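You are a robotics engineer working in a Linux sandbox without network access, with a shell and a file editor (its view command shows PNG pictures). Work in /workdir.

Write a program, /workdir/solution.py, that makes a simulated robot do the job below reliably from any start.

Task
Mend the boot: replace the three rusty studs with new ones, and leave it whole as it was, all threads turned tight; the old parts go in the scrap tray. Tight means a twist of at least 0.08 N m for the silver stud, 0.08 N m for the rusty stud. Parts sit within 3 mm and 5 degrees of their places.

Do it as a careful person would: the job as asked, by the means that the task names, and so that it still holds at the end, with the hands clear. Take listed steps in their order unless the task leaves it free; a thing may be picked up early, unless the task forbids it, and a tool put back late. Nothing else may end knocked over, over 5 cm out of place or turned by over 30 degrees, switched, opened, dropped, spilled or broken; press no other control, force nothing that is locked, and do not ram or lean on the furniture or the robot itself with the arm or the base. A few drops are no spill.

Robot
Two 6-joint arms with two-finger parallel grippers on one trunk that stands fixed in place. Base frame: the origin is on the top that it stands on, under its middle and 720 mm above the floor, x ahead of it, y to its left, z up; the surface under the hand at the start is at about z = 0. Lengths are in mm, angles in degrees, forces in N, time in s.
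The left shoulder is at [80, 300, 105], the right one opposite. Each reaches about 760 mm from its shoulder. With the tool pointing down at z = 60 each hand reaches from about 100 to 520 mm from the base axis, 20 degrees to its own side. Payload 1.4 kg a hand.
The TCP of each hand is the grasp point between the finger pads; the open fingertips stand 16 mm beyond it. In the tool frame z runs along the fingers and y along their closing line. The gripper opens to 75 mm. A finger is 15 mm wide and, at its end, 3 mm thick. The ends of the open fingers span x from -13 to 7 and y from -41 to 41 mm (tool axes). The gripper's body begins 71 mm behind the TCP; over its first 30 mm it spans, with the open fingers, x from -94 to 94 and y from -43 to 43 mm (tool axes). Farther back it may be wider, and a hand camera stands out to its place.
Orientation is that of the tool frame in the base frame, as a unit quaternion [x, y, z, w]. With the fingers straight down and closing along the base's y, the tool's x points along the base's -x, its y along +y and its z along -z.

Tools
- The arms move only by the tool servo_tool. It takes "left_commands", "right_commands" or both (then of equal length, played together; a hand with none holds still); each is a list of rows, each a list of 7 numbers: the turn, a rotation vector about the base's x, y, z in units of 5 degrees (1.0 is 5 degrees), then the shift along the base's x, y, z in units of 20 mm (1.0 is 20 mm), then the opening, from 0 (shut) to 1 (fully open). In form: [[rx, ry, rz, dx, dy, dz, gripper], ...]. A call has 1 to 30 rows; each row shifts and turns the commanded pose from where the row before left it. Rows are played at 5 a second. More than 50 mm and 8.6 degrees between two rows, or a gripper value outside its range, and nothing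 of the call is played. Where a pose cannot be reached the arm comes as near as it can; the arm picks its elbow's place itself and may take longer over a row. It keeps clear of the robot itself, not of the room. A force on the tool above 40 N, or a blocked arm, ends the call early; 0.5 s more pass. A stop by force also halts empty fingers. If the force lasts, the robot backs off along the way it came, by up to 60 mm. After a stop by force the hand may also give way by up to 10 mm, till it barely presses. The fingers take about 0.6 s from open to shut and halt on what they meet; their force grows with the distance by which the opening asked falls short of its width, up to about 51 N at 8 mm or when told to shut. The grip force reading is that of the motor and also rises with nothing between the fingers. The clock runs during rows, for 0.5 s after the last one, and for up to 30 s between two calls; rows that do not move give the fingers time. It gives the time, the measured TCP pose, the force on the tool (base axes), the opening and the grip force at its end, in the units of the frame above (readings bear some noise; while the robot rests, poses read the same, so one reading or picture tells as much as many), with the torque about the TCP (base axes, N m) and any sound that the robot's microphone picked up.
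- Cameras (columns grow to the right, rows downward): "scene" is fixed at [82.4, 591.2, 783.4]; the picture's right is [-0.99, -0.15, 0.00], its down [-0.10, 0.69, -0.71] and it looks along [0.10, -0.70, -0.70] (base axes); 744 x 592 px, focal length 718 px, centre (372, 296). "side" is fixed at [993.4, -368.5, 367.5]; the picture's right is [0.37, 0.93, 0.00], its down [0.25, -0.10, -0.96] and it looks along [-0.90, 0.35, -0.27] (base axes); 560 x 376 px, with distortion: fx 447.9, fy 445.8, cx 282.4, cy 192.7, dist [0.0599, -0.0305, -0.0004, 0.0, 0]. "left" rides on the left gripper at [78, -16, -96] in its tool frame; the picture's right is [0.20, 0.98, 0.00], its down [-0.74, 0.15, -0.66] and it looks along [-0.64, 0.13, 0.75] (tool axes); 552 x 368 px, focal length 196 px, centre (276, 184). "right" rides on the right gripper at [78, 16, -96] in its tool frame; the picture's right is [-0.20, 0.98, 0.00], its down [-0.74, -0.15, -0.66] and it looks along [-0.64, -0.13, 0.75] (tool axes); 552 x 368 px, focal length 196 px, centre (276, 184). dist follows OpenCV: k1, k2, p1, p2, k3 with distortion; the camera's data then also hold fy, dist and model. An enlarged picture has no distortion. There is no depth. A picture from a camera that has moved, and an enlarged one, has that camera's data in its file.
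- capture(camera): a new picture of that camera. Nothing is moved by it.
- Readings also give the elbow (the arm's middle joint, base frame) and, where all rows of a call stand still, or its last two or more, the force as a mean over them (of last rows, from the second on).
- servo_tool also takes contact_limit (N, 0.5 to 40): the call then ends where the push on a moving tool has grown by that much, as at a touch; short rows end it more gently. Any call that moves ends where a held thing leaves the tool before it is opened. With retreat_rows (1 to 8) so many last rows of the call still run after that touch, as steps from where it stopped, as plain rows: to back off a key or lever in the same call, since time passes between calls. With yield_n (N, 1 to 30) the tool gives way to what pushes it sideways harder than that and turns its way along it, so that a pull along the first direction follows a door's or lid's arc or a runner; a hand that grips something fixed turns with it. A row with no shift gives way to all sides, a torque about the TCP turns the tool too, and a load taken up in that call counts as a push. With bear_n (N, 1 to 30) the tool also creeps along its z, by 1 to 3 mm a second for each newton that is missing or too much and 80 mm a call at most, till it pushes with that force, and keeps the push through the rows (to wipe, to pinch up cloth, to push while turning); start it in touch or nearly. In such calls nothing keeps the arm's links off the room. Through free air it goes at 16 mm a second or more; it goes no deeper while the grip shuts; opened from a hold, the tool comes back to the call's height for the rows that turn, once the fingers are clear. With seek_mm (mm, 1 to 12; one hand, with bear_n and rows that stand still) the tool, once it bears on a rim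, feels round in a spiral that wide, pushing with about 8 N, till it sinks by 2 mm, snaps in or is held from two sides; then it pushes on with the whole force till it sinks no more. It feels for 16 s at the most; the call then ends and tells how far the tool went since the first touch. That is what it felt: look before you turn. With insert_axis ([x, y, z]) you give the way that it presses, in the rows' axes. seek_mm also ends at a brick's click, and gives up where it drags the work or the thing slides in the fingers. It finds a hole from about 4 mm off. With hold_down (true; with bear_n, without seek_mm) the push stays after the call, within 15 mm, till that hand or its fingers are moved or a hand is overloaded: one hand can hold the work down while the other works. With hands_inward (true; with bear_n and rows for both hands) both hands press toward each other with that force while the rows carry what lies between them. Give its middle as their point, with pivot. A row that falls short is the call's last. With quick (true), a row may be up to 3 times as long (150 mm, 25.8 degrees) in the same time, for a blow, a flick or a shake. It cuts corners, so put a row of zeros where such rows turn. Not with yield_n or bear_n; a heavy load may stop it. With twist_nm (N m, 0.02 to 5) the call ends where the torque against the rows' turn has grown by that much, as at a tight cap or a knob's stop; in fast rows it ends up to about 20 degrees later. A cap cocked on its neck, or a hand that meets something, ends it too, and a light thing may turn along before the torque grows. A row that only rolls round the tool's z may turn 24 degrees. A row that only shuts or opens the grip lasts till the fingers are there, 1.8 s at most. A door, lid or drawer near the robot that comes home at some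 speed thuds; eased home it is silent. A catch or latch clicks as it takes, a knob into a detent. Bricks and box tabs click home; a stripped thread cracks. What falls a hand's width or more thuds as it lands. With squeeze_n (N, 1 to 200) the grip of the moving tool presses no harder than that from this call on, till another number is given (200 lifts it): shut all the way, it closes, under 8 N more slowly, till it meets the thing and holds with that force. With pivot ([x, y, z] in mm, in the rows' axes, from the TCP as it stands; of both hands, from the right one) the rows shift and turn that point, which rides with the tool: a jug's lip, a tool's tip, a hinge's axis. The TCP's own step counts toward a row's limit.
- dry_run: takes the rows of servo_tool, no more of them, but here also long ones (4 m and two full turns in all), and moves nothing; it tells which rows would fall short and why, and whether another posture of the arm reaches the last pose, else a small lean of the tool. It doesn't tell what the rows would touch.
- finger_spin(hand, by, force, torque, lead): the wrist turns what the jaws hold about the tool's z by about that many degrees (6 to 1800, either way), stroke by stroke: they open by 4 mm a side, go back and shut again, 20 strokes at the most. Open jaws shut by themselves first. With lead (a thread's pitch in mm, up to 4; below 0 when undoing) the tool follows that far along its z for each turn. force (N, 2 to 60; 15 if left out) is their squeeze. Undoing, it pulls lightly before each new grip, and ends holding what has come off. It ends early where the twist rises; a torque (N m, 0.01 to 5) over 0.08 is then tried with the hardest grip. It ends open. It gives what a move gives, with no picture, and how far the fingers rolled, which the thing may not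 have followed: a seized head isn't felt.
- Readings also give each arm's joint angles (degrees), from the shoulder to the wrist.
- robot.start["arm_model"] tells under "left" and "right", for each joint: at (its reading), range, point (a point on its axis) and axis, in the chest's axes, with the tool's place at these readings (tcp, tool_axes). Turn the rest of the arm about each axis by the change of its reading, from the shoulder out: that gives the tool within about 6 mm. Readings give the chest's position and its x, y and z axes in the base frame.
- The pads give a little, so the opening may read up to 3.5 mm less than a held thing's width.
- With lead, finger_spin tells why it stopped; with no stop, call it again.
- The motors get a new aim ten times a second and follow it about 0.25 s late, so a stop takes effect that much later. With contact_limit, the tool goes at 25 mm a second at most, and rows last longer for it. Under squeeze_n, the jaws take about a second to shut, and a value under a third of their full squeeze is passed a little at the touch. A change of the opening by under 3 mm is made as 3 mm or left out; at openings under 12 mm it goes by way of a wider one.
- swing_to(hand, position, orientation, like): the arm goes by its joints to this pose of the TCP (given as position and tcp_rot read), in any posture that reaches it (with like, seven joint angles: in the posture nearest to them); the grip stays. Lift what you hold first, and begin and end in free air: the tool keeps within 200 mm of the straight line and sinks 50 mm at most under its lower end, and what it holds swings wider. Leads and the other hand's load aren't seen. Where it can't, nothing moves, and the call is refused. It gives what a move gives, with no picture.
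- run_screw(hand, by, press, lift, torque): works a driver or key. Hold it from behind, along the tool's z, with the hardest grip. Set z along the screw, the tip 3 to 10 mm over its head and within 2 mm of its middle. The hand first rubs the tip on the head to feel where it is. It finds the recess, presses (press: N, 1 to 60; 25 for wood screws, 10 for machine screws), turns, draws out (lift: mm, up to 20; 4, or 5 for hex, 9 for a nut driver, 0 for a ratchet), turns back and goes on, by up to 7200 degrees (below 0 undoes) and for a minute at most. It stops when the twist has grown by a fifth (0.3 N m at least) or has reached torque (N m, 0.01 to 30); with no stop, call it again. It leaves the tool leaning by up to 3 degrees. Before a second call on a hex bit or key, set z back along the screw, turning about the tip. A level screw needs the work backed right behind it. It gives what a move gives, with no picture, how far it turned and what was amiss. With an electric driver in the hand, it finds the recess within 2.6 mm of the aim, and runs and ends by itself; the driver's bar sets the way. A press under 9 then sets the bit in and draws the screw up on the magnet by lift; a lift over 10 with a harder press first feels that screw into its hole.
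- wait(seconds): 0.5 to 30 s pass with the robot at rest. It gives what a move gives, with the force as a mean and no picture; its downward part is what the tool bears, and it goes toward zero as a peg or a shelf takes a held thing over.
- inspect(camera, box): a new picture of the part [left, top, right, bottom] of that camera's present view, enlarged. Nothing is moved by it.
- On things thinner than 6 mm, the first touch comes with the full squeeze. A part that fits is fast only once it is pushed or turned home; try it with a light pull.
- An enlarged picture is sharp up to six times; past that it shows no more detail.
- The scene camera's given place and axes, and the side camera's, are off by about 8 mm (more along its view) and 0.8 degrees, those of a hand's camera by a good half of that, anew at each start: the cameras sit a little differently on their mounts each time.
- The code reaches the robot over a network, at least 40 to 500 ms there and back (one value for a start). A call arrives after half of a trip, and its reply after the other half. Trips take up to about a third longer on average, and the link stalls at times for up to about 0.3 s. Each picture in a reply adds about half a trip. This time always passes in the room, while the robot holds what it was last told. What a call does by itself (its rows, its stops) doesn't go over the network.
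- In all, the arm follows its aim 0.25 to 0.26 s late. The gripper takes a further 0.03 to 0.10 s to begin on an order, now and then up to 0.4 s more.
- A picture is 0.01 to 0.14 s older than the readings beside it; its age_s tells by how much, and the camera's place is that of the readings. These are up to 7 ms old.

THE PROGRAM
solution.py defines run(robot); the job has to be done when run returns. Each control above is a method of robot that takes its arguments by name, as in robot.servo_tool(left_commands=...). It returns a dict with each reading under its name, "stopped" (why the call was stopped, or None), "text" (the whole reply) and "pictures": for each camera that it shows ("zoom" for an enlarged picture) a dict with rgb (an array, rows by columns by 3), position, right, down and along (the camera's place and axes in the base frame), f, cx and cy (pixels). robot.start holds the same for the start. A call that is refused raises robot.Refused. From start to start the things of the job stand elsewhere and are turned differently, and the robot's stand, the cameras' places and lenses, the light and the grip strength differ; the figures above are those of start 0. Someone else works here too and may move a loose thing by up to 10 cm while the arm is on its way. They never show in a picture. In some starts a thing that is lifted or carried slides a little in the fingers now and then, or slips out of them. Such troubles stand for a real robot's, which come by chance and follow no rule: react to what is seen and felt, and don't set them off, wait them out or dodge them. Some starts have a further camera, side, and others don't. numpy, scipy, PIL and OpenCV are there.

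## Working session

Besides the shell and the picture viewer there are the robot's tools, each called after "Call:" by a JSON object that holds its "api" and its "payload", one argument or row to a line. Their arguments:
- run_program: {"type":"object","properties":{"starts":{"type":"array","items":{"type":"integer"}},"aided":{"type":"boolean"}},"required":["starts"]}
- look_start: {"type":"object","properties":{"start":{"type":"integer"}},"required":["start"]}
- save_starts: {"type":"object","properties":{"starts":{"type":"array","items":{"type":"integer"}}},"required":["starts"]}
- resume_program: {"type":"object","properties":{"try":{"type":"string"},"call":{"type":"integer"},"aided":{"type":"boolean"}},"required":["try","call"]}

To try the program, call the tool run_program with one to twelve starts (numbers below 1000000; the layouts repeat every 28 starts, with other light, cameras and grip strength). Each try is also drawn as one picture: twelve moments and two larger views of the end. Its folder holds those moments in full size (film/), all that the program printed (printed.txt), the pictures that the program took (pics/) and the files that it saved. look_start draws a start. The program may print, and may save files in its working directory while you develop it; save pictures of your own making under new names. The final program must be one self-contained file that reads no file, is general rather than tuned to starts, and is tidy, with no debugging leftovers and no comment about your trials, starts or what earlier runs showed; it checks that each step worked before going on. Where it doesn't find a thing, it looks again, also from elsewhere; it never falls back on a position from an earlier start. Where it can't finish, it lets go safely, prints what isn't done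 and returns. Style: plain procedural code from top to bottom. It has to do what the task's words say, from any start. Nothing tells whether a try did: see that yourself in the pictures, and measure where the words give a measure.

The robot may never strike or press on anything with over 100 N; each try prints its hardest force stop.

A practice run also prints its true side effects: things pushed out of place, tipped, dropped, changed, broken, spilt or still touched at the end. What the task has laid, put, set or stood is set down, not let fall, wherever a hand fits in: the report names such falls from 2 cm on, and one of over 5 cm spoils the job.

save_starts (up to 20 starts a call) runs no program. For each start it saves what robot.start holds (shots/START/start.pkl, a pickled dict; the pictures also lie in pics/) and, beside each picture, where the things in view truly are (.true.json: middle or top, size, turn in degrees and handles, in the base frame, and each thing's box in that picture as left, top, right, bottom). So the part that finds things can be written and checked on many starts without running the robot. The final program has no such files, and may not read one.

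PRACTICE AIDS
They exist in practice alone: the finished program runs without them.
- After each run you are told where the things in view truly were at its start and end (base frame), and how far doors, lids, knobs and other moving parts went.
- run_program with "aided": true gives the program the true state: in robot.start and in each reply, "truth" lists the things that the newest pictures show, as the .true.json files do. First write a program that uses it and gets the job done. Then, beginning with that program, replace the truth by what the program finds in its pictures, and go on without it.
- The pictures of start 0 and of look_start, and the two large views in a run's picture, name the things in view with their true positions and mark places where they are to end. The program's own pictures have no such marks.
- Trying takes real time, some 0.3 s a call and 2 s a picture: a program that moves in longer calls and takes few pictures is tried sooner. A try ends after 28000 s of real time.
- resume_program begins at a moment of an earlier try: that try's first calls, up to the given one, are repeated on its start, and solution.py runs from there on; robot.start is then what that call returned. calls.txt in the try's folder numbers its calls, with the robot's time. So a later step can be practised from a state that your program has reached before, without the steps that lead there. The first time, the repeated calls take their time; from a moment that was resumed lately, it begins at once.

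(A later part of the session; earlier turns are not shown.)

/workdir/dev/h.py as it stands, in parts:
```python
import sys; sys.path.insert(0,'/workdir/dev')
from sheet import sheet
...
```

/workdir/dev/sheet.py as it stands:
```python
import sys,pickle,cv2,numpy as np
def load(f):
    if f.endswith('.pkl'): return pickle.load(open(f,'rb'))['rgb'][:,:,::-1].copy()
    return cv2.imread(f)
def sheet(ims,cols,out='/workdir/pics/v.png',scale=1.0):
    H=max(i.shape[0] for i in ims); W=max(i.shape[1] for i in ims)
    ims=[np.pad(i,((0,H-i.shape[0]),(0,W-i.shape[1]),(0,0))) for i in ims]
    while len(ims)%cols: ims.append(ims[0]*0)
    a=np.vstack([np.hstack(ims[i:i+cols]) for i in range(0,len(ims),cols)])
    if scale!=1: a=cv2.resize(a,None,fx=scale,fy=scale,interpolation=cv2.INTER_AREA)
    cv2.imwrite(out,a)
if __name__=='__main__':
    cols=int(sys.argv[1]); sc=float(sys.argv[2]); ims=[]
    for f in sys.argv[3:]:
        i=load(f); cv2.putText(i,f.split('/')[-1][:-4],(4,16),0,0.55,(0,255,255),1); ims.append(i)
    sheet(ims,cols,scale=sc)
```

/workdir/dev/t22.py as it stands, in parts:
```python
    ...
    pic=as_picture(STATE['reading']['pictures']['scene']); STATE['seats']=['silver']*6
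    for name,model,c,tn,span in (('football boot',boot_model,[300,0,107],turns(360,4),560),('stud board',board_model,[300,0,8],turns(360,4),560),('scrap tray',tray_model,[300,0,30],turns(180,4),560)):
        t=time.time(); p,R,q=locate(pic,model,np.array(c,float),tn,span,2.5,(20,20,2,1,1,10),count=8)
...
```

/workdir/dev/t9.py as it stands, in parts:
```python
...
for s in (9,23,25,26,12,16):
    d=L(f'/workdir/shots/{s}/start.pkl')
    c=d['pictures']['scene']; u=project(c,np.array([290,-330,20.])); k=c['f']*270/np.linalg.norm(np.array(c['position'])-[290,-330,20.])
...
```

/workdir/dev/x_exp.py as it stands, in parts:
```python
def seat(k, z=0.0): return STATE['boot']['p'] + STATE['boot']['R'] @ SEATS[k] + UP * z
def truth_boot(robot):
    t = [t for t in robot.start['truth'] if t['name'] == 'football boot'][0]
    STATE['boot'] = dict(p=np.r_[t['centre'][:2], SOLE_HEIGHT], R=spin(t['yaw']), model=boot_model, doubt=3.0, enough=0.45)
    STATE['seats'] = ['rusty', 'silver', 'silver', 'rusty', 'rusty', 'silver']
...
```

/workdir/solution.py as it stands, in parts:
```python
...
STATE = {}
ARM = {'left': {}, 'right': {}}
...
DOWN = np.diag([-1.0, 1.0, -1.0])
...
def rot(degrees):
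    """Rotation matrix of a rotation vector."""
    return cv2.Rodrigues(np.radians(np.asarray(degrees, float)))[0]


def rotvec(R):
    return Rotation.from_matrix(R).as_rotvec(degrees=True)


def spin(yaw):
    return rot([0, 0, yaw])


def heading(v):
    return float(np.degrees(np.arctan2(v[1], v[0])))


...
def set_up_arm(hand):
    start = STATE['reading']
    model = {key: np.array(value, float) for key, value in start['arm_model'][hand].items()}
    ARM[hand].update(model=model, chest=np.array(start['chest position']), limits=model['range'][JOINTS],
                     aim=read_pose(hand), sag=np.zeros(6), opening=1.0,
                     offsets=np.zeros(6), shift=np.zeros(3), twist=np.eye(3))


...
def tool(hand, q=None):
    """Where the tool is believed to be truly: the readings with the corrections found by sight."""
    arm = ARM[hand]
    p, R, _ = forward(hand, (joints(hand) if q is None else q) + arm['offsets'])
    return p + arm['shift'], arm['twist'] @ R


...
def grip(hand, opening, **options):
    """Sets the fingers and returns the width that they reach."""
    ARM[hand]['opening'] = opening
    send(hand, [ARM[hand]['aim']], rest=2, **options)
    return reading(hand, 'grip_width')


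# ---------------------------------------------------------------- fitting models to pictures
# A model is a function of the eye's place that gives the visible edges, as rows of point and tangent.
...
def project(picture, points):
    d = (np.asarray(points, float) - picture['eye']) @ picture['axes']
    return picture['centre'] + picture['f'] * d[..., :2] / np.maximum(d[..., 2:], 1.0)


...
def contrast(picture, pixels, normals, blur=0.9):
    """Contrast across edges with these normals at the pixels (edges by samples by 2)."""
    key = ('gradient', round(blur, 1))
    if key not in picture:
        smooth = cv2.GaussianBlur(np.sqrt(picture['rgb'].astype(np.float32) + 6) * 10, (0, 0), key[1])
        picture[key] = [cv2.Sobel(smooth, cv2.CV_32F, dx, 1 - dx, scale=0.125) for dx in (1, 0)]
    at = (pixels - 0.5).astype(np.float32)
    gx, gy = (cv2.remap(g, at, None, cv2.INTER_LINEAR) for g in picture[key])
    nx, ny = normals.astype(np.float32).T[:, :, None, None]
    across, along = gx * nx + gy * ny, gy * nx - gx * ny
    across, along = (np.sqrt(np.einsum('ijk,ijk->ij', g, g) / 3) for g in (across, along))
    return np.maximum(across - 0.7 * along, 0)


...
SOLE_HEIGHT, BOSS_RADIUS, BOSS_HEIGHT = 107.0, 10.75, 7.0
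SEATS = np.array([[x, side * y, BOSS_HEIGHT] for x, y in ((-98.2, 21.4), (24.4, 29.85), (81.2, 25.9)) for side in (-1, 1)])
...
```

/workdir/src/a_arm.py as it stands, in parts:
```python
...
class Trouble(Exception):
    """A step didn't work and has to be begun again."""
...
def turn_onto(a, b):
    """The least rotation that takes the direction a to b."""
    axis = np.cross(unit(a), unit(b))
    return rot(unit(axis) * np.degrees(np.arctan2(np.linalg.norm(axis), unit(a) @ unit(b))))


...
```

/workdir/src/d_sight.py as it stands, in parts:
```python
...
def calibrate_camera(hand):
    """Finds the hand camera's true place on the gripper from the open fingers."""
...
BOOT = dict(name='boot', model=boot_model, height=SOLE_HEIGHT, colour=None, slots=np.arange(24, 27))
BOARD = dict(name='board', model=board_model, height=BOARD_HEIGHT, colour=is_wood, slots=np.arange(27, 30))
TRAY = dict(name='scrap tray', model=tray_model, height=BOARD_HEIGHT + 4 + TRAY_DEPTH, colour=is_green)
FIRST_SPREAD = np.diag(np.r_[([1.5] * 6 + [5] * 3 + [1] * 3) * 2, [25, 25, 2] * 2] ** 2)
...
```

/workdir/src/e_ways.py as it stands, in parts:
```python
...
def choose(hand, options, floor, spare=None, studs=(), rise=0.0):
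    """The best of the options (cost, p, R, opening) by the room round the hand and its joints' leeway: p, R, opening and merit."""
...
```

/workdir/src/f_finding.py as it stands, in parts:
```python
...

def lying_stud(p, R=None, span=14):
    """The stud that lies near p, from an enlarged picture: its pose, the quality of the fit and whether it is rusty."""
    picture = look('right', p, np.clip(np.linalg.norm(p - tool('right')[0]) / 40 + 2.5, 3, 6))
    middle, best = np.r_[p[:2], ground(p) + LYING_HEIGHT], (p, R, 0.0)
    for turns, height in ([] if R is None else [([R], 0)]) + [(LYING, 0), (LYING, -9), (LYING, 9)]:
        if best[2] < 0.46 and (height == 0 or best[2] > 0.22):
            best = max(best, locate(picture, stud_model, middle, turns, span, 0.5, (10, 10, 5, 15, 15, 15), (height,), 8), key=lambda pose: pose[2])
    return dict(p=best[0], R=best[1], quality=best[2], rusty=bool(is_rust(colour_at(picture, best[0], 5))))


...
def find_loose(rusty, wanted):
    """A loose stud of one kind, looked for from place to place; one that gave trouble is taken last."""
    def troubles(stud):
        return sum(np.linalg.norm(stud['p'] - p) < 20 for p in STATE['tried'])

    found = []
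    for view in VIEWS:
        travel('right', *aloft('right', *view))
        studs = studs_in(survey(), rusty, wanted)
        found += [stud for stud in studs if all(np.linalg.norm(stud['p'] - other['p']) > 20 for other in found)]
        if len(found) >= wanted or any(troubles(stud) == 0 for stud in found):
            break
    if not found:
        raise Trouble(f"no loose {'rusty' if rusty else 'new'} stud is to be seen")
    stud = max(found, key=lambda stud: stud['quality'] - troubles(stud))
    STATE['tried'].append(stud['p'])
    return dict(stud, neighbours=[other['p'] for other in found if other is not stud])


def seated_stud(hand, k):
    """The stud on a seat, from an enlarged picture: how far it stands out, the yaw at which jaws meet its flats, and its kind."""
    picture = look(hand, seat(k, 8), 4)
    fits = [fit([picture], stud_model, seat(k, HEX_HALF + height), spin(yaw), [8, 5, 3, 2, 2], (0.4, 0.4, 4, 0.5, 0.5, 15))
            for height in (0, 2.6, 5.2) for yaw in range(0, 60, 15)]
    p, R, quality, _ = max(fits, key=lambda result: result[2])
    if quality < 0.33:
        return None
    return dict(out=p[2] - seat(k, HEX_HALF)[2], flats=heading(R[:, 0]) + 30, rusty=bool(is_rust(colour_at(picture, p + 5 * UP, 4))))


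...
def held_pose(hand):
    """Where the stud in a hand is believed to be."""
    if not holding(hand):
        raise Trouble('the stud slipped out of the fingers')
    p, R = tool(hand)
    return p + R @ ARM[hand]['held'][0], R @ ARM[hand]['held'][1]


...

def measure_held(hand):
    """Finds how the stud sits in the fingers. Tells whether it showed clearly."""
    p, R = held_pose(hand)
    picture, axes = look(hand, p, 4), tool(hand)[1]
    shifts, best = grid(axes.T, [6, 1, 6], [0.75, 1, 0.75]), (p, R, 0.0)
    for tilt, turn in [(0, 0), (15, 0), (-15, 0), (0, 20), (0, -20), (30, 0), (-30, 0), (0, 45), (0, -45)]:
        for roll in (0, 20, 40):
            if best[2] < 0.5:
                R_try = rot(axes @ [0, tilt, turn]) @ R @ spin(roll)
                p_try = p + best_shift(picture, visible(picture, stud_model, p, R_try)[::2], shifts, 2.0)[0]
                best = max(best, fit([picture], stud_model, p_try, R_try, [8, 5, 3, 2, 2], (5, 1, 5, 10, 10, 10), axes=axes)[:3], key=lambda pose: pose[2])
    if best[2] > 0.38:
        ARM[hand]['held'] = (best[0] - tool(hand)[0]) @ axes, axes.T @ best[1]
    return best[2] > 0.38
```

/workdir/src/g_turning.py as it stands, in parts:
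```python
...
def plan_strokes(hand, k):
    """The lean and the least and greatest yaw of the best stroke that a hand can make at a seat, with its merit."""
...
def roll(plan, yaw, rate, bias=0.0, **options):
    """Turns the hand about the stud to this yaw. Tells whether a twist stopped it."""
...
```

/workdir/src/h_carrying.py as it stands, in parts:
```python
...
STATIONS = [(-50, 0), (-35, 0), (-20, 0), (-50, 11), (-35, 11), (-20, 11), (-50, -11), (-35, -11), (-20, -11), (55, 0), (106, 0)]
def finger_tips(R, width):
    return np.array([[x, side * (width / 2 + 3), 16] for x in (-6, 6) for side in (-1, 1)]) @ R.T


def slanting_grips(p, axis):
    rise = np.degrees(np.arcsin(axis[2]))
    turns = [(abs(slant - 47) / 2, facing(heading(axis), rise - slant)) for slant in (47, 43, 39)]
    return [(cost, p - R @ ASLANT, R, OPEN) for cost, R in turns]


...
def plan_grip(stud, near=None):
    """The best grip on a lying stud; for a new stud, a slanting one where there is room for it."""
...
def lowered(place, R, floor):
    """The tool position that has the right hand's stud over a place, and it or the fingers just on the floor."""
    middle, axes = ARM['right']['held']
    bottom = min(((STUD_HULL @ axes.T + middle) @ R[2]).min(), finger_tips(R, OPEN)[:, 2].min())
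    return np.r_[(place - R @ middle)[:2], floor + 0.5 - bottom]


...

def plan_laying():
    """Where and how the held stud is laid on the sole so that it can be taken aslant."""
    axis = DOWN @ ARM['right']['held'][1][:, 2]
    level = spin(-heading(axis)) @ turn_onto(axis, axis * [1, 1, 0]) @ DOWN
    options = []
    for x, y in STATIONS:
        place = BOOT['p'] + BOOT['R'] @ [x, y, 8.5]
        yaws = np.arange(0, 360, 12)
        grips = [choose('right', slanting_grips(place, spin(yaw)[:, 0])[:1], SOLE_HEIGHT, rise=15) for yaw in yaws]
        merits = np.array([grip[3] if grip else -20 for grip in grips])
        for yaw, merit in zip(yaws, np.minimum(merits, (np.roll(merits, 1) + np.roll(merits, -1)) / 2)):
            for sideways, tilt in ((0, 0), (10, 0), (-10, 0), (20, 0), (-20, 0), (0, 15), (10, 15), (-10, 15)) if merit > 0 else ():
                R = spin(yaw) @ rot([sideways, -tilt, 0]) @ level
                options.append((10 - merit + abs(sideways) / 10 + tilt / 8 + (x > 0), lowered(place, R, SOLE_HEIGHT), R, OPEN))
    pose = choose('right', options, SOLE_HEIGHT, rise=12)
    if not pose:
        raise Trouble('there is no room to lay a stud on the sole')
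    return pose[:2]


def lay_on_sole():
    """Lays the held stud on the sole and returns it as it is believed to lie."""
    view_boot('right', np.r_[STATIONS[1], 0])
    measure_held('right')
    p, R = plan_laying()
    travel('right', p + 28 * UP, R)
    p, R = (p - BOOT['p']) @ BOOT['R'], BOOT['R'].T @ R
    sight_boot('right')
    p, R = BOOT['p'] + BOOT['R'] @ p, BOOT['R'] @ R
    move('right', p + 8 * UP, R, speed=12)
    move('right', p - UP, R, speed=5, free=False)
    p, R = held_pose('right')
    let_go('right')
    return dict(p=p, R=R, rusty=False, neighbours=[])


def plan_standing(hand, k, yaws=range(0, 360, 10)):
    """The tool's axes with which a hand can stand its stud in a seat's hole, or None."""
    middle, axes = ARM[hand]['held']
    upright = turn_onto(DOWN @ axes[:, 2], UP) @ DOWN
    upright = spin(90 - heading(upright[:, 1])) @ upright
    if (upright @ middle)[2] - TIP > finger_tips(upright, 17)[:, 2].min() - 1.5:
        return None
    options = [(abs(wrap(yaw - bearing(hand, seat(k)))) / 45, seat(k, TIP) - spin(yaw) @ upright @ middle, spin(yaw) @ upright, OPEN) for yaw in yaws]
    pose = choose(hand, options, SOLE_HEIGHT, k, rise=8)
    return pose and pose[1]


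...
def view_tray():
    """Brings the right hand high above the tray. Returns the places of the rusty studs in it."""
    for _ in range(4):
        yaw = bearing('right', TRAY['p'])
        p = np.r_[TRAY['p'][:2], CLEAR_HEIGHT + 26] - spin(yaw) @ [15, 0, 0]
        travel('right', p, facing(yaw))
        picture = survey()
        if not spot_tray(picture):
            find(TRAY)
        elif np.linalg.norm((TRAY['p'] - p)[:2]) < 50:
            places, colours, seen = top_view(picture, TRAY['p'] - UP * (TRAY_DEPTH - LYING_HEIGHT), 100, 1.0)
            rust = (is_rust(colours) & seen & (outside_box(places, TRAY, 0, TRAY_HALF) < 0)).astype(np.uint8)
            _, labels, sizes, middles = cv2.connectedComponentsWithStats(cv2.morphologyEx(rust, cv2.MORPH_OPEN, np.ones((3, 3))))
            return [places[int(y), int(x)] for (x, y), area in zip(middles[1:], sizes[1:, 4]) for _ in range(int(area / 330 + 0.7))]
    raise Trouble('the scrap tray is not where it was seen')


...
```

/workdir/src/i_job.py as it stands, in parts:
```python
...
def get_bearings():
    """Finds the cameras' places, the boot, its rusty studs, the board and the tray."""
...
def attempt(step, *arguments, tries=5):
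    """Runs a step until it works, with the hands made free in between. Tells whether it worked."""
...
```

View /workdir/start0/pics/000_scene.png

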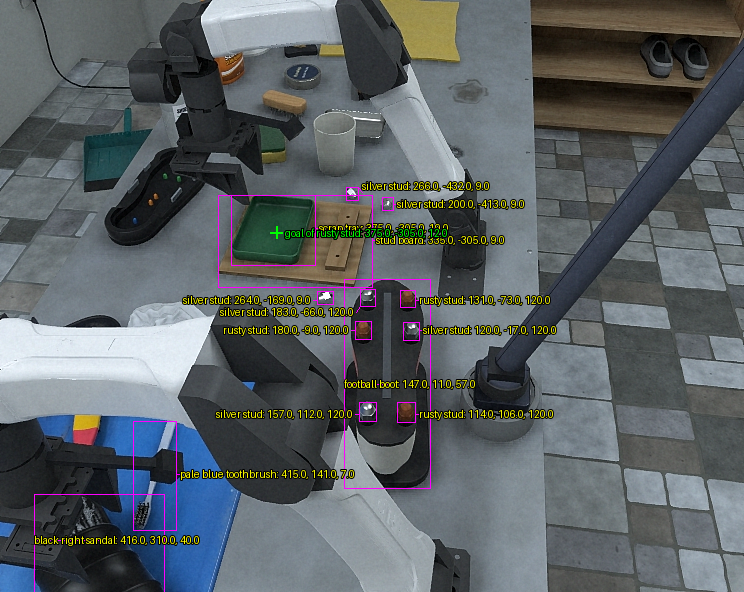

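```bash
cd /workdir; df -h . | tail -1; du -sh runs; ls runs/019_start2 runs/019_start2/pics | head -60; head -20 runs/019_start2/calls.txt | cut -c1-200
mv dev/x_exp.py dev/old_x_exp.py; cp dev/z_dev.py dev/old_z_dev.py
cat > dev/z_dev.py <<'EOF'


# ======== development only ========
import pickle, builtins, time, os, functools, traceback
np.set_printoptions(precision=1, suppress=True, linewidth=220)
DEV = dict(calls=0, depth=0, truth={}, t0=time.time())
def log(*a):
    with open('log.txt', 'a') as f:
        builtins.print(f"{DEV['calls']:4d} {STATE.get('reading', {}).get('time', 0):6.0f}", ' ' * DEV['depth'], *a, file=f)
def print(*a):
    log('PRINT', *a); builtins.print(f"[{DEV['calls']}]", *a)
def _plain(x):
    if isinstance(x, dict): return {k: _plain(v) for k, v in x.items() if k not in ('robot', 'reading') and not (isinstance(k, tuple) and k[0] == 'gradient')}
    if callable(x): return ('FUNC', x.__name__)
    return x
def _live(x):
    if isinstance(x, dict): return {k: _live(v) for k, v in x.items()}
    if isinstance(x, tuple) and len(x) == 2 and isinstance(x[0], str) and x[0] == 'FUNC': return globals()[x[1]]
    return x
def snapshot():
    return dict(_plain(dict(STATE=STATE, ARM=ARM, BOOT=BOOT, BOARD=BOARD, TRAY=TRAY)), reading={k: v for k, v in STATE['reading'].items() if k not in ('pictures', 'arm_model')})
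def save_state():
    os.makedirs('st', exist_ok=True); pickle.dump(snapshot(), open(f"st/{DEV['calls']:04d}.pkl", 'wb'))
def load_state(robot, run, n):
    d = pickle.load(open(f'/workdir/runs/{run}/st/{n:04d}.pkl', 'rb'))
    for name in ('STATE', 'ARM', 'BOOT', 'BOARD', 'TRAY'): globals()[name].update(_live(d[name]))
    STATE.update(robot=robot, reading=d['reading']); DEV['calls'] = n
def brief(x):
    if isinstance(x, dict):
        if 'rgb' in x: return 'pic'
        if 'name' in x: return x['name']
        return '{' + ' '.join(f'{k}={brief(v)}' for k, v in x.items() if k not in ('neighbours',)) + '}'
    if isinstance(x, np.ndarray) and x.shape == (3, 3): return f'<y{heading(x[:, 1]) - 90:.0f} z{np.round(x[:, 2], 2).tolist()}>'.replace(', ', ',')
    if isinstance(x, np.ndarray): return str(np.round(x, 1).tolist()).replace(', ', ',') if x.size < 13 else f'arr{x.shape}'
    if isinstance(x, (list, tuple)): return '(' + ', '.join(brief(v) for v in x) + ')' if len(x) < 9 else f'list{len(x)}'
    if isinstance(x, (float, np.floating)): return f'{x:.2f}'
    return getattr(x, '__name__', str(x))
def show(h, tag=''):
    r = STATE['reading']; p, R = tool(h)
    return f"{tag} {h[0]} {brief(p)} {brief(R)} F{r[h + '_force']} Tz{r[h + '_wrist_torque'][2]} w{r[h + '_grip_width']} g{r[h + '_finger_force']} {r.get('stopped') or ''}"
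def true_stud(p):
    T = [t for t in DEV['truth'].get('now', []) if t['name'].endswith(' stud')]
    if not T: return ''
    t = min(T, key=lambda t: np.linalg.norm(np.array(t['centre']) - p))
    return f"TRUE {t['name'][:-5]} {t['centre']} yaw{t['yaw']} tilt{t['tilt']} z{t['foot_top_z']}"
_call = call
def call(name, **k):
    try: r = _call(name, **k)
    except Trouble:
        log('REFUSED', name); raise
    DEV['calls'] += 1
    if r.get('truth'): DEV['truth']['now'] = r['truth']
    if r.get('stopped'): log('STOP', r['stopped'][:150])
    snd = [s for s in r.get('text', '').split('\n') if 'sound' in s.lower() or 'heard' in s.lower()]
    if snd: log('SOUND', snd)
    return r
_look = look
def look(hand, *a, **k):
    pic = _look(hand, *a, **k); os.makedirs('pk', exist_ok=True)
    d = _plain(pic); d['rgb'] = cv2.imencode('.png', pic['rgb'])[1]; d['hidden'] = cv2.imencode('.png', pic['hidden'])[1]
    pickle.dump(dict(d, hand=hand, state=snapshot(), truth=DEV['truth'].get('now')), open(f"pk/{DEV['calls']:04d}.pkl", 'wb'))
    return pic
def trace(name, enter=False, after=None, save=False):
    if name not in globals(): return
    f = globals()[name]
    @functools.wraps(f)
    def g(*a, **k):
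        head = f"{name}({', '.join(brief(x) for x in a)})"
        if save: save_state()
        if enter: log('>', head); DEV['depth'] += 1
        t = time.process_time()
        try: r = f(*a, **k)
        finally:
            if enter: DEV['depth'] -= 1
        t = time.process_time() - t
        if not enter or r is not None: log(('< ' + name) if enter else head, '=', brief(r), after(r, *a) if after else '', f'cpu{t:.0f}' if t > 1.5 and not enter else '')
        return r
    globals()[name] = g
for _n in 'get_bearings take_out gather_scrap put_in clear_hands unscrew screw_in stand_in_hole draw_out put_in_tray pick_up lay_on_sole find_loose'.split(): trace(_n, True, save=True)
for _n in 'view_tray begin_strokes holds_twist find'.split(): trace(_n, True)
for _n in 'calibrate_camera plan_grip plan_laying plan_standing'.split(): trace(_n)
trace('spot_tray', after=lambda r, *a: brief(TRAY['p']))
trace('lying_stud', after=lambda r, *a: true_stud(r['p']))
trace('seated_stud', after=lambda r, h, k: true_stud(seat(k, 6)))
trace('measure_held', after=lambda r, h: brief(ARM[h]['held']) + ' world ' + brief(held_pose(h)) + true_stud(held_pose(h)[0]))
for _n in 'go_over move shut settle comes_out'.split(): trace(_n, after=lambda r, h, *a: show(h, '->'))
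trace('stroke', after=lambda r, plan, *a: show(plan['hand'], '->'))
_refind = refind
def refind(picture, thing):
    r = _refind(picture, thing); log('refind', thing['name'], 'q%.2f' % r[2], 'd', brief(r[0] - thing['p']), brief(rotvec(r[1] @ thing['R'].T))); return r
_spot_cup = spot_cup
def spot_cup(picture):
    n = brief(STATE['cups']); _spot_cup(picture)
    if n != brief(STATE['cups']): log('cups', brief(STATE['cups']))
_run = run
def run(robot):
    try: main(robot)
    except Exception:
        log(traceback.format_exc()); builtins.print(traceback.format_exc()[-700:])
    save_state(); log('END real', round(time.time() - DEV['t0']), 'cpu', round(time.process_time()))
main = _run
EOF
cat > dev/b.sh <<'EOF'
#!/bin/bash
cd /workdir; cat src/[a-y]_*.py dev/z_dev.py "$@" > solution.py; python3 -m py_compile solution.py
EOF
cat > dev/g.py <<'EOF'
import sys,glob,json,pickle,time; sys.path.insert(0,'/workdir/dev')
from sheet import sheet
for f in sorted(glob.glob('/workdir/src/[a-y]_*.py')): exec(compile(open(f).read(), f, 'exec'))
np.set_printoptions(precision=2, suppress=True, linewidth=200)
def L(f): return pickle.load(open(f,'rb'))
def truth(s):
    T={}
    for f in glob.glob(f'/workdir/shots/{s}/pics/*.true.json'):
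        d=json.load(open(f)); d=d if isinstance(d,list) else d.get('things',d)
        for t in d:
            if 'centre' in t: T[(t['name'],tuple(t['centre']))]=t
    return list(T.values())
def setup(s):
    STATE['reading']=L(f'/workdir/shots/{s}/start.pkl')
    for h in ARM: set_up_arm(h)
    T=truth(s)
    for thing,name in ((BOOT,'football boot'),(BOARD,'stud board'),(TRAY,'scrap tray')):
        t=[t for t in T if t['name']==name][0]; thing.update(p=np.r_[t['centre'][:2],thing['height']],R=spin(t['yaw']))
    STATE.update(seats=['rusty','silver','silver','rusty','rusty','silver'],cups=[],tried=[],spread=FIRST_SPREAD.copy())
    return T
def draw(pic, E, im=None, col=(0, 255, 0), k=1):
    if im is None:
        im = (255 * (pic['rgb'][:, :, ::-1] / 255.) ** 0.75).astype(np.uint8)
        if k != 1: im = cv2.resize(im, None, fx=k, fy=k, interpolation=cv2.INTER_CUBIC)
    for u in project(pic, E[:, :3]) * k: cv2.circle(im, (int(u[0]), int(u[1])), 1 if k > 1 else 0, col, -1)
    return im
def _live(x):
    if isinstance(x, dict): return {k: _live(v) for k, v in x.items()}
    if isinstance(x, tuple) and len(x) == 2 and isinstance(x[0], str) and x[0] == 'FUNC': return globals().get(x[1])
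    return x
def restore(d):
    for name in ('STATE', 'ARM', 'BOOT', 'BOARD', 'TRAY'): globals()[name].update(_live(d[name]))
    STATE['reading']=d['reading']
def load_st(run,n): restore(L(f'/workdir/runs/{run}/st/{n:04d}.pkl'))
def pk(run,n):
    d=L(f'/workdir/runs/{run}/pk/{n:04d}.pkl'); restore(d['state'])
    d['rgb']=cv2.imdecode(d['rgb'],-1); d['hidden']=cv2.imdecode(d['hidden'],-1); return d
def pks(run): return sorted(int(f[-8:-4]) for f in glob.glob(f'/workdir/runs/{run}/pk/*.pkl'))
def bgr(pic,text=''):
    im=(255 * (pic['rgb'][:, :, ::-1] / 255.) ** 0.75).astype(np.uint8); cv2.putText(im,str(text),(4,16),0,0.55,(0,255,255),1); return im
S19 = (2, 8, 9, 10, 12, 15, 16, 21, 23, 26)
EOF
cat > dev/t23.py <<'EOF'
from g import *
for s in range(0,28):
    T=setup(s); t0=time.time(); out=[]
    for k in (0,3,4):
        for h in ARM:
            p=plan_strokes(h,k); out.append(f"{k}{h[0]}:"+(f"{p['lean']:2d}/{p['greatest']-p['least']:3.0f}" if 'lean' in p else '  --  '))
    print(s,' '.join(out),round(time.time()-t0,1))
EOF
cd dev; python3 t23.py
```

```text
/dev/vda        252G  2.2G   79G   3% /
687M	runs
runs/019_start2:
calls.txt
film
film.png
log.txt
p001.pkl
p002.pkl
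p003.pkl
p004.pkl
p005.pkl
p006.pkl
p007.pkl
p008.pkl
p009.pkl
p010.pkl
p011.pkl
p012.pkl
p013.pkl
p014.pkl
p015.pkl
p016.pkl
p017.pkl
pics
printed.txt
scene.pkl
solution.py
state.pkl
z-35_0.pkl
z-35_276.pkl
z45_0.pkl
z45_276.pkl
z5_0.pkl
z5_276.pkl

runs/019_start2/pics:
000_left.json
000_left.png
000_right.json
000_right.png
000_scene.json
000_scene.png
000_side.json
000_side.png
001_zoom.json
001_zoom.png
002_zoom.json
002_zoom.png
005_right.json
005_right.png
006_zoom.json
006_zoom.png
007_zoom.json
007_zoom.png
008_scene.json
008_scene.png
010_right.json
010_right.png
011_zoom.json
011_zoom.png
012_zoom.json
1 0.2 s inspect
2 1.6 s inspect
3 6.3 s servo_tool
4 6.6 s capture
5 7.0 s inspect
6 7.3 s inspect
7 7.7 s capture
8 10.1 s servo_tool
9 10.3 s capture
10 10.7 s inspect
11 11.2 s inspect
12 13.5 s servo_tool
13 13.8 s capture
14 14.1 s inspect
15 14.5 s inspect
16 17.2 s servo_tool
17 17.5 s capture
18 20.3 s servo_tool
19 20.5 s capture
20 25.3 s servo_tool
0 0l: 0/240 0r:12/ 70 3l: 0/240 3r: 0/240 4l: 6/ 90 4r: 0/240 1.3
1 0l: 0/240 0r:12/140 3l: 6/180 3r: 0/240 4l:12/ 80 4r: 0/240 1.3
2 0l: 0/240 0r:28/120 3l: 0/240 3r: 6/200 4l: 6/220 4r: 0/240 1.8
3 0l: 0/240 0r:28/120 3l: 0/240 3r: 6/160 4l: 6/220 4r: 0/240 2.0
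4 0l: 0/240 0r:12/120 3l: 0/240 3r: 6/200 4l: 6/140 4r: 0/240 1.5
5 0l: 0/180 0r:20/120 3l: 0/240 3r: 6/200 4l: 6/140 4r: 0/240 1.6
6 0l: 0/240 0r:28/120 3l: 0/240 3r: 6/140 4l: 6/220 4r: 0/240 2.0
7 0l: 0/240 0r:20/ 80 3l: 0/240 3r: 6/180 4l: 6/200 4r: 0/240 1.5
8 0l: 0/240 0r:12/140 3l: 6/220 3r:12/140 4l:12/120 4r: 0/240 1.6
9 0l: 0/240 0r:28/120 3l: 6/220 3r: 6/140 4l: 6/180 4r: 0/240 2.0
10 0l: 0/240 0r:20/140 3l: 0/240 3r: 6/200 4l: 6/140 4r: 0/240 1.7
11 0l: 0/140 0r:28/100 3l: 0/240 3r:12/140 4l: 0/240 4r: 0/240 2.3
12 0l: 0/240 0r:28/120 3l:12/120 3r:12/120 4l:20/120 4r: 0/240 2.2
13 0l: 0/240 0r:12/ 80 3l: 6/220 3r: 0/240 4l:12/140 4r: 0/240 1.6
14 0l: 0/240 0r:20/120 3l: 0/240 3r: 0/240 4l: 6/140 4r: 6/170 1.9
15 0l: 0/240 0r:20/120 3l: 0/240 3r: 6/200 4l: 6/200 4r: 0/240 1.8
16 0l: 0/240 0r:20/140 3l: 6/220 3r: 6/220 4l: 6/140 4r: 0/240 1.8
17 0l:20/160 0r: 6/ 90 3l: 6/200 3r: 0/240 4l:20/ 80 4r: 0/240 1.6
18 0l: 0/200 0r:20/120 3l: 0/240 3r: 0/240 4l: 6/ 90 4r:20/150 1.6
19 0l: 0/240 0r:12/ 70 3l: 0/240 3r: 0/240 4l: 6/ 90 4r:20/170 1.6
20 0l: 0/240 0r:28/120 3l: 6/220 3r: 6/200 4l: 6/200 4r: 0/240 2.2
21 0l: 0/200 0r:20/ 70 3l: 0/240 3r: 6/220 4l: 6/140 4r: 0/240 1.8
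22 0l: 0/240 0r:28/120 3l: 6/220 3r: 6/200 4l: 6/160 4r: 0/240 2.1
23 0l: 0/240 0r:12/ 70 3l: 0/240 3r: 6/220 4l: 6/140 4r: 0/240 1.7
24 0l: 0/240 0r: 6/140 3l: 6/140 3r: 0/240 4l:12/120 4r: 0/240 1.7Traceback (most recent call last):
  File "/workdir/dev/t23.py", line 3, in <module>
    T=setup(s); t0=time.time(); out=[]
  File "/workdir/dev/g.py", line 18, in setup
    t=[t for t in T if t['name']==name][0]; thing.update(p=np.r_[t['centre'][:2],thing['height']],R=spin(t['yaw']))
      ~~~~~~~~~~~~~~~~~~~~~~~~~~~~~~~~~^^^
IndexError: list index out of range
```

```bash
cd /workdir/dev; python3 - <<'EOF'
import re
s=open('g.py').read()
s=s.replace("t=[t for t in T if t['name']==name][0]; thing.update","t=([t for t in T if t['name']==name] or [dict(centre=[900,900],yaw=0)])[0]; thing.update")
open('g.py','w').write(s)
EOF
cat > t24.py <<'EOF'
from g import *
for s in range(0,28,int(sys.argv[1])):
    T=setup(s); t0=time.time(); out=[]
    loose=[t for t in T if t['name']=='silver stud' and t['centre'][2]<60]
    STATE['seats']=['empty','silver','silver','empty','empty','silver']
    for t in loose:
        R=spin(t['yaw'])@rot([0,t['tilt'],0]); st=dict(p=np.array(t['centre'],float),R=R,rusty=False,neighbours=[np.array(u['centre'],float) for u in loose if u is not t])
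        try:
            p,Rg,w=plan_grip(st); lean=np.degrees(np.arccos(-Rg[2,2])); ax=Rg.T@R[:,2]
            o=f"t{t['tilt']:.0f} lean{lean:.0f} w{w:.0f} ax{np.round(ax,1)}"
            ARM['right']['held']=((st['p']-p)@Rg*[1,0,1],Rg.T@R)
            ok=[plan_standing('right',k) is not None for k in (0,3,4)]
            o+=' stand'+''.join('Y' if v else '-' for v in ok)
            if not all(ok):
                p2,R2=plan_laying(); h=ARM['right']['held']; st2=dict(p=p2+R2@h[0],R=R2@h[1],rusty=False,neighbours=[])
                p3,R3,w=plan_grip(st2); ARM['right']['held']=((st2['p']-p3)@R3*[1,0,1],R3.T@st2['R'])
                o+=f" lay{np.round((st2['p']-BOOT['p'])@BOOT['R'])} lean{np.degrees(np.arccos(-R3[2,2])):.0f} "+''.join('Y' if plan_standing('right',k) is not None else '-' for k in (0,3,4))
        except Trouble as e: o+=str(e)
        out.append(o)
    print(s,' | '.join(out),round(time.time()-t0,1),flush=True)
EOF
timeout 550 python3 t24.py 2
```

```text
0 t110 lean12 w30 ax[ 0.8 -0.   0.5] stand---there is no room to lay a stud on the sole | t90 lean43 w31 ax[-0.7  0.  -0.7] standYYY | t90 lean12 w30 ax[-1.  -0.   0.2] stand--- lay[106.   0.  12.] lean47 YYY 2.6
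2 t90 lean47 w31 ax[-0.7  0.  -0.7] standYYY | t78 lean12 w34 ax[ 0.2 -0.9 -0.3] stand--- lay[106.   0.  13.] lean47 YYY | t91 lean12 w35 ax[-0.3 -0.9 -0.2] stand--- lay[106.   0.  10.] lean47 YYY 3.0
4 t90 lean0 w30 ax[ 1. -0. -0.] stand--- lay[106.  -0.  14.] lean47 YYY | t90 lean12 w34 ax[-0.  1. -0.] stand---there is no room to lay a stud on the sole | t90 lean0 w30 ax[-1.  0. -0.] standYYY 3.0
6 t90 lean43 w31 ax[-0.7 -0.  -0.7] standYYY | t90 lean43 w31 ax[-0.7  0.  -0.7] standYYY | t90 lean0 w30 ax[-1.  0. -0.] standYYY 0.6
8 t74 lean12 w34 ax[-0.  -0.9 -0.5] stand--- lay[106.   0.  13.] lean47 YYY | t90 lean43 w31 ax[-0.7 -0.  -0.7] standYYY | t90 lean0 w30 ax[-1.  0. -0.] standYYY 1.9
10 t90 lean43 w31 ax[-0.7  0.  -0.7] standYYY | t110 lean25 w30 ax[ 1.  -0.  -0.1] stand--- lay[106.   0.  13.] lean47 YYY | t90 lean12 w30 ax[-1.   0.  -0.2] standYYY 1.8
12 t42 lean0 w33 ax[-0.2 -0.6 -0.7] stand--- lay[106.  -0.  21.] lean47 YYY | t90 lean0 w30 ax[-1. -0. -0.] standYYY | t90 lean43 w31 ax[-0.7 -0.  -0.7] standYYY 2.2
14 t90 lean0 w33 ax[ 0.7 -0.7 -0. ] stand--- lay[106.   0.  14.] lean47 YYY | t105 lean12 w31 ax[0.9 0.2 0.3] stand--- lay[106.   0.  13.] lean47 YYY | t90 lean47 w31 ax[-0.7  0.  -0.7] standYYY 2.9
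16 t90 lean0 w30 ax[ 1.  0. -0.] stand--- lay[106.   0.  10.] lean47 YYY | t90 lean12 w35 ax[ 0.3 -1.   0.1] stand--- lay[106.   0.  12.] lean47 YYY | t90 lean43 w31 ax[-0.7  0.  -0.7] standYYY 2.7
18 t90 lean43 w31 ax[-0.7 -0.  -0.7] standYYY | t90 lean0 w30 ax[-1.  0. -0.] standY-Y lay[106.  -0.  10.] lean47 YYY | t90 lean25 w33 ax[0.6 0.7 0.3] stand--- lay[106.  -0.  10.] lean47 YYY 2.9
20 t90 lean12 w34 ax[-0.3  0.9  0.2] stand--- lay[-50.  11.  10.] lean47 YYY | t90 lean0 w34 ax[ 0.5 -0.9 -0. ] stand--- lay[106.  -0.  13.] lean47 YYY | t90 lean0 w31 ax[ 1.  -0.3 -0. ] stand--- lay[-50.  11.  12.] lean47 YYY 4.3
22 t90 lean47 w31 ax[-0.7 -0.  -0.7] standYYY | t90 lean0 w30 ax[-1. -0. -0.] standY-Y lay[106.   0.  12.] lean47 YYY | t90 lean0 w30 ax[-1. -0. -0.] standY-Y lay[106.   0.  12.] lean47 YYY 3.4
24 t90 lean0 w34 ax[ 0.5  0.9 -0. ] stand--- lay[106.  -0.  10.] lean47 YYY | t90 lean43 w31 ax[-0.7 -0.  -0.7] standYYY | t90 lean0 w30 ax[ 1. -0. -0.] stand--- lay[106.  -0.  10.] lean47 YYY 2.1
26 t90 lean0 w30 ax[-1. -0. -0.] standYY- lay[106.   0.  12.] lean47 YYY | t90 lean0 w30 ax[-1. -0. -0.] standYY- lay[106.   0.  12.] lean47 YYY | t97 lean0 w30 ax[-1.   0.   0.1] stand--- lay[106.   0.  10.] lean47 YYY 3.3
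```

```bash
cd /workdir; python3 - <<'EOF'
s=open('src/h_carrying.py').read()
old=s[s.index("def plan_laying():"):s.index("def lay_on_sole():")]
new='''def plan_laying():
    """Where and how the held stud is laid on the sole, if possible so that it can be taken aslant."""
    axis = DOWN @ ARM['right']['held'][1][:, 2]
    upright = spin(-heading(axis)) @ DOWN
    level = spin(-heading(axis)) @ turn_onto(axis, axis * [1, 1, 0]) @ DOWN
    turns = [((abs(sideways) + abs(tilt - 6)) / 10, rot([sideways, -tilt, 0]) @ level) for sideways in (0, 12, -12, 24, -24) for tilt in (5, 20)]
    options = []
    for x, y in STATIONS:
        place = BOOT['p'] + BOOT['R'] @ [x, y, 8.5]
        yaws = np.arange(0, 360, 12)
        grips = [choose('right', slanting_grips(place, spin(yaw)[:, 0])[:1], SOLE_HEIGHT, rise=15) for yaw in yaws]
        merits = np.array([grip[3] if grip else -10 for grip in grips])
        for yaw, merit in zip(yaws, np.minimum(merits, (np.roll(merits, 1) + np.roll(merits, -1)) / 2)):
            for cost, R in (turns if merit > 0 else turns[:1]) + [(15, upright)]:
                options.append((cost - merit + (x > 0), lowered(place, spin(yaw) @ R, SOLE_HEIGHT), spin(yaw) @ R, OPEN))
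    pose = choose('right', options, SOLE_HEIGHT, rise=12)
    if not pose:
        raise Trouble('there is no room to lay a stud on the sole')
    return pose[:2]


'''
s=s.replace(old,new)
s=s.replace("    if (upright @ middle)[2] - TIP > finger_tips(upright, 17)[:, 2].min() - 1.5:","    if upright[2, 2] > -0.58 or (upright @ middle)[2] - TIP > finger_tips(upright, 17)[:, 2].min() - 1.5:")
open('src/h_carrying.py','w').write(s)
EOF
cd dev; timeout 550 python3 t24.py 4
cat > e16.py <<'EOF'
START = int(os.getcwd().split('start')[-1])
def main(robot):
    STATE.update(robot=robot, reading=robot.start, seats=['unknown'] * len(SEATS), spread=FIRST_SPREAD.copy(), cups=[], tried=[])
    for hand in ARM:
        set_up_arm(hand)
        calibrate_camera(hand)
    get_bearings(); log(STATE['seats'])
    k = [4, 3, 0][START % 3]
    attempt(take_out, k, tries=2); attempt(gather_scrap, 1, tries=1); attempt(put_in, k, tries=2)
EOF
./b.sh dev/e16.py
```

```text
0 t110 lean12 w30 ax[ 0.8 -0.   0.5] stand--- lay[-50.  11.  11.] lean12 --- | t90 lean43 w31 ax[-0.7  0.  -0.7] standYYY | t90 lean12 w30 ax[-1.  -0.   0.2] stand--- lay[106.   0.  11.] lean42 YYY 3.3
4 t90 lean0 w30 ax[ 1. -0. -0.] stand--- lay[106.  -0.  16.] lean42 YYY | t90 lean12 w34 ax[-0.  1. -0.] stand--- lay[-50.   0.  11.] lean12 --- | t90 lean0 w30 ax[-1.  0. -0.] stand--- lay[106.  -0.  16.] lean42 YYY 5.7
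8 t74 lean12 w34 ax[-0.  -0.9 -0.5] stand--- lay[106.   0.  12.] lean42 YYY | t90 lean43 w31 ax[-0.7 -0.  -0.7] standYYY | t90 lean0 w30 ax[-1.  0. -0.] stand--- lay[106.   0.  11.] lean42 YYY 4.3
12 t42 lean0 w33 ax[-0.2 -0.6 -0.7] stand--- lay[106.  -0.  21.] lean42 YYY | t90 lean0 w30 ax[-1. -0. -0.] stand--- lay[-20.   0.  13.] lean42 YYY | t90 lean43 w31 ax[-0.7 -0.  -0.7] standYYY 4.3
16 t90 lean0 w30 ax[ 1.  0. -0.] stand--- lay[106.   0.  11.] lean42 YYY | t90 lean12 w35 ax[ 0.3 -1.   0.1] stand--- lay[106.   0.  13.] lean42 YYY | t90 lean43 w31 ax[-0.7  0.  -0.7] standYYY 3.6
20 t90 lean12 w34 ax[-0.3  0.9  0.2] stand--- lay[-50.  11.  11.] lean42 YYY | t90 lean0 w34 ax[ 0.5 -0.9 -0. ] stand--- lay[-50.  11.  12.] lean28 YYY | t90 lean0 w31 ax[ 1.  -0.3 -0. ] stand--- lay[-50.  11.  12.] lean42 YYY 5.0
24 t90 lean0 w34 ax[ 0.5  0.9 -0. ] stand--- lay[106.  -0.  11.] lean42 YYY | t90 lean43 w31 ax[-0.7 -0.  -0.7] standYYY | t90 lean0 w30 ax[ 1. -0. -0.] stand--- lay[106.  -0.  11.] lean42 YYY 2.5
```

Call:
{"api": "run_program", "payload": {
  "starts": [0,1,2],
  "aided": true
}}

```text
start 0: the program ran to its end; ended at 490 s after 321 calls; force stops 0; side effects: none; picture: runs/020_start0/film.png
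truly, at the start (base frame, mm): football boot middle [147.0, 11.0, 57.0], turned -83.0 degrees; silver stud middle [266.0, -432.0, 9.0], turned 24.0 degrees; silver stud middle [157.0, 112.0, 120.0], turned -83.0 degrees; silver stud middle [120.0, -17.0, 120.0], turned -83.0 degrees; silver stud middle [200.0, -413.0, 9.0], turned -180.0 degrees; silver stud middle [264.0, -169.0, 9.0], turned 124.0 degrees; silver stud middle [183.0, -66.0, 120.0], turned -83.0 degrees; rusty stud middle [114.0, 106.0, 120.0], turned -83.0 degrees; rusty stud middle [180.0, -9.0, 120.0], turned -83.0 degrees; rusty stud middle [131.0, -73.0, 120.0], turned -83.0 degrees; scrap tray top [375.0, -305.0, 12.0], turned -90.0 degrees; black right sandal middle [416.0, 310.0, 40.0], turned 136.0 degrees; scrap tray middle [375.0, -305.0, 19.0], turned -90.0 degrees; stud board middle [335.0, -305.0, 9.0], turned -90.0 degrees; pale blue toothbrush middle [415.0, 141.0, 7.0], turned 95.0 degrees; steel pump dish middle [630.0, 292.0, 95.0], slid to -0.0 (shut 0.0, open 6.0)
truly, at the end (base frame, mm): football boot middle [146.0, 11.0, 57.0], turned -83.0 degrees; silver stud middle [266.0, -432.0, 9.0], turned 24.0 degrees; silver stud middle [156.0, 111.0, 120.0], turned -83.0 degrees; silver stud middle [120.0, -17.0, 120.0], turned -83.0 degrees; silver stud middle [131.0, -73.0, 120.0], turned -145.0 degrees; silver stud middle [183.0, -277.0, 9.0], turned 40.0 degrees; silver stud middle [182.0, -67.0, 120.0], turned -83.0 degrees; rusty stud middle [113.0, 106.0, 120.0], turned -83.0 degrees; rusty stud middle [179.0, -10.0, 120.0], turned -83.0 degrees; rusty stud middle [371.0, -313.0, 24.0], turned 57.0 degrees; scrap tray top [375.0, -305.0, 12.0], turned -90.0 degrees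; black right sandal middle [416.0, 310.0, 40.0], turned 136.0 degrees; stud board middle [335.0, -305.0, 9.0], turned -90.0 degrees; scrap tray middle [375.0, -305.0, 19.0], turned -90.0 degrees; white wipe middle [475.0, -41.0, 30.0], its own corners [[470.0, 37.0, 26.0], [408.0, -105.0, 2.0], [522.0, -129.0, 0.0], [494.0, 31.0, 24.0]], 58% lying open; pale blue toothbrush middle [415.0, 141.0, 7.0], turned 95.0 degrees
truly, parts that move: steel pump dish slides from 0 (shut) to 6 (open) mm: -0 at the start, -0 to -0 on the way, -0 at the end
[119] gather_scrap: no loose rusty stud is to be seen
[174] put_in: the fingers missed a stud

start 1: the program ran to its end; ended at 361 s after 201 calls; force stops 0; side effects: none; picture: runs/020_start1/film.png
truly, at the start (base frame, mm): football boot middle [153.0, -22.0, 57.0], turned -106.0 degrees; silver stud middle [209.0, -384.0, 9.0], turned -96.0 degrees; silver stud middle [201.0, 66.0, 120.0], turned -106.0 degrees; silver stud middle [117.0, -38.0, 120.0], turned -106.0 degrees; silver stud middle [320.0, -212.0, 9.0], turned -115.0 degrees; silver stud middle [249.0, -484.0, 9.0], turned -106.0 degrees; silver stud middle [156.0, -108.0, 120.0], turned -106.0 degrees; rusty stud middle [159.0, 78.0, 120.0], turned -106.0 degrees; rusty stud middle [175.0, -54.0, 120.0], turned -106.0 degrees; rusty stud middle [106.0, -94.0, 120.0], turned -106.0 degrees; scrap tray top [368.0, -349.0, 12.0], turned 49.0 degrees; black right sandal middle [416.0, 260.0, 40.0], turned 136.0 degrees; scrap tray middle [368.0, -349.0, 19.0], turned 49.0 degrees; stud board middle [332.0, -368.0, 9.0], turned -87.0 degrees; cotton swab middle [568.0, 389.0, 27.0], turned -74.0 degrees; cotton swab middle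 [565.0, 396.0, 23.0], turned -99.0 degrees
truly, at the end (base frame, mm): football boot middle [153.0, -22.0, 57.0], turned -106.0 degrees; silver stud middle [209.0, -384.0, 9.0], turned -96.0 degrees; silver stud middle [201.0, 66.0, 120.0], turned -106.0 degrees; silver stud middle [117.0, -38.0, 120.0], turned -106.0 degrees; silver stud middle [143.0, -136.0, 116.0], turned -9.0 degrees; silver stud middle [249.0, -484.0, 9.0], turned -106.0 degrees; silver stud middle [156.0, -108.0, 120.0], turned -106.0 degrees; rusty stud middle [159.0, 78.0, 120.0], turned -106.0 degrees; rusty stud middle [365.0, -356.0, 24.0], turned 110.0 degrees; rusty stud middle [106.0, -94.0, 120.0], turned -106.0 degrees; scrap tray top [368.0, -349.0, 12.0], turned 49.0 degrees; stud board middle [332.0, -368.0, 9.0], turned -87.0 degrees; scrap tray middle [368.0, -349.0, 19.0], turned 49.0 degrees; cream brush cup middle [310.0, -570.0, 48.0], turned -90.0 degrees; black right sandal middle [416.0, 260.0, 40.0], turned 136.0 degrees; steel dish for used swabs middle [300.0, -700.0, 9.0], turned -2.0 degrees
[183] put_in: the fingers met something beside a stud
[201] put_in: the fingers met something beside a stud

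start 2: the program ran to its end; ended at 503 s after 287 calls; force stops 0; side effects: none; picture: runs/020_start2/film.png
truly, at the start (base frame, mm): football boot middle [199.0, 50.0, 57.0], turned -98.0 degrees; silver stud middle [302.0, -332.0, 17.0], turned -89.0 degrees; silver stud middle [234.0, 144.0, 120.0], turned -98.0 degrees; silver stud middle [165.0, 30.0, 120.0], turned -98.0 degrees; silver stud middle [244.0, -159.0, 10.0], turned -19.0 degrees; silver stud middle [215.0, -288.0, 9.0], turned -132.0 degrees; silver stud middle [212.0, -35.0, 120.0], turned -98.0 degrees; rusty stud middle [192.0, 150.0, 120.0], turned -98.0 degrees; rusty stud middle [225.0, 21.0, 120.0], turned -98.0 degrees; rusty stud middle [161.0, -27.0, 120.0], turned -98.0 degrees; scrap tray top [387.0, -178.0, 12.0], turned 40.0 degrees; black right sandal middle [416.0, 360.0, 40.0], turned 136.0 degrees; pale blue toothbrush middle [415.0, 191.0, 7.0], turned 95.0 degrees; stud board middle [334.0, -263.0, 9.0], turned -87.0 degrees; scrap tray middle [387.0, -178.0, 19.0], turned 40.0 degrees; cream brush cup middle [310.0, -470.0, 48.0], turned -90.0 degrees
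truly, at the end (base frame, mm): football boot middle [197.0, 53.0, 57.0], turned -100.0 degrees; silver stud middle [305.0, -332.0, 17.0], turned -89.0 degrees; silver stud middle [234.0, 146.0, 120.0], turned -100.0 degrees; silver stud middle [163.0, 34.0, 120.0], turned -100.0 degrees; silver stud middle [244.0, -159.0, 10.0], turned -21.0 degrees; silver stud middle [192.0, 153.0, 120.0], turned -159.0 degrees; silver stud middle [209.0, -32.0, 120.0], turned -100.0 degrees; rusty stud middle [398.0, -194.0, 21.0], turned -114.0 degrees; rusty stud middle [222.0, 24.0, 120.0], turned -100.0 degrees; rusty stud middle [157.0, -23.0, 120.0], turned -100.0 degrees; scrap tray top [388.0, -178.0, 12.0], turned 41.0 degrees; stud board middle [337.0, -263.0, 9.0], turned -86.0 degrees; cream brush cup middle [310.0, -470.0, 48.0], turned -90.0 degrees; scrap tray middle [388.0, -178.0, 19.0], turned 41.0 degrees; pale blue toothbrush middle [415.0, 191.0, 7.0], turned 95.0 degrees; sponge middle [450.0, -510.0, 16.0]
[143] put_in: the fingers met something beside a stud
```

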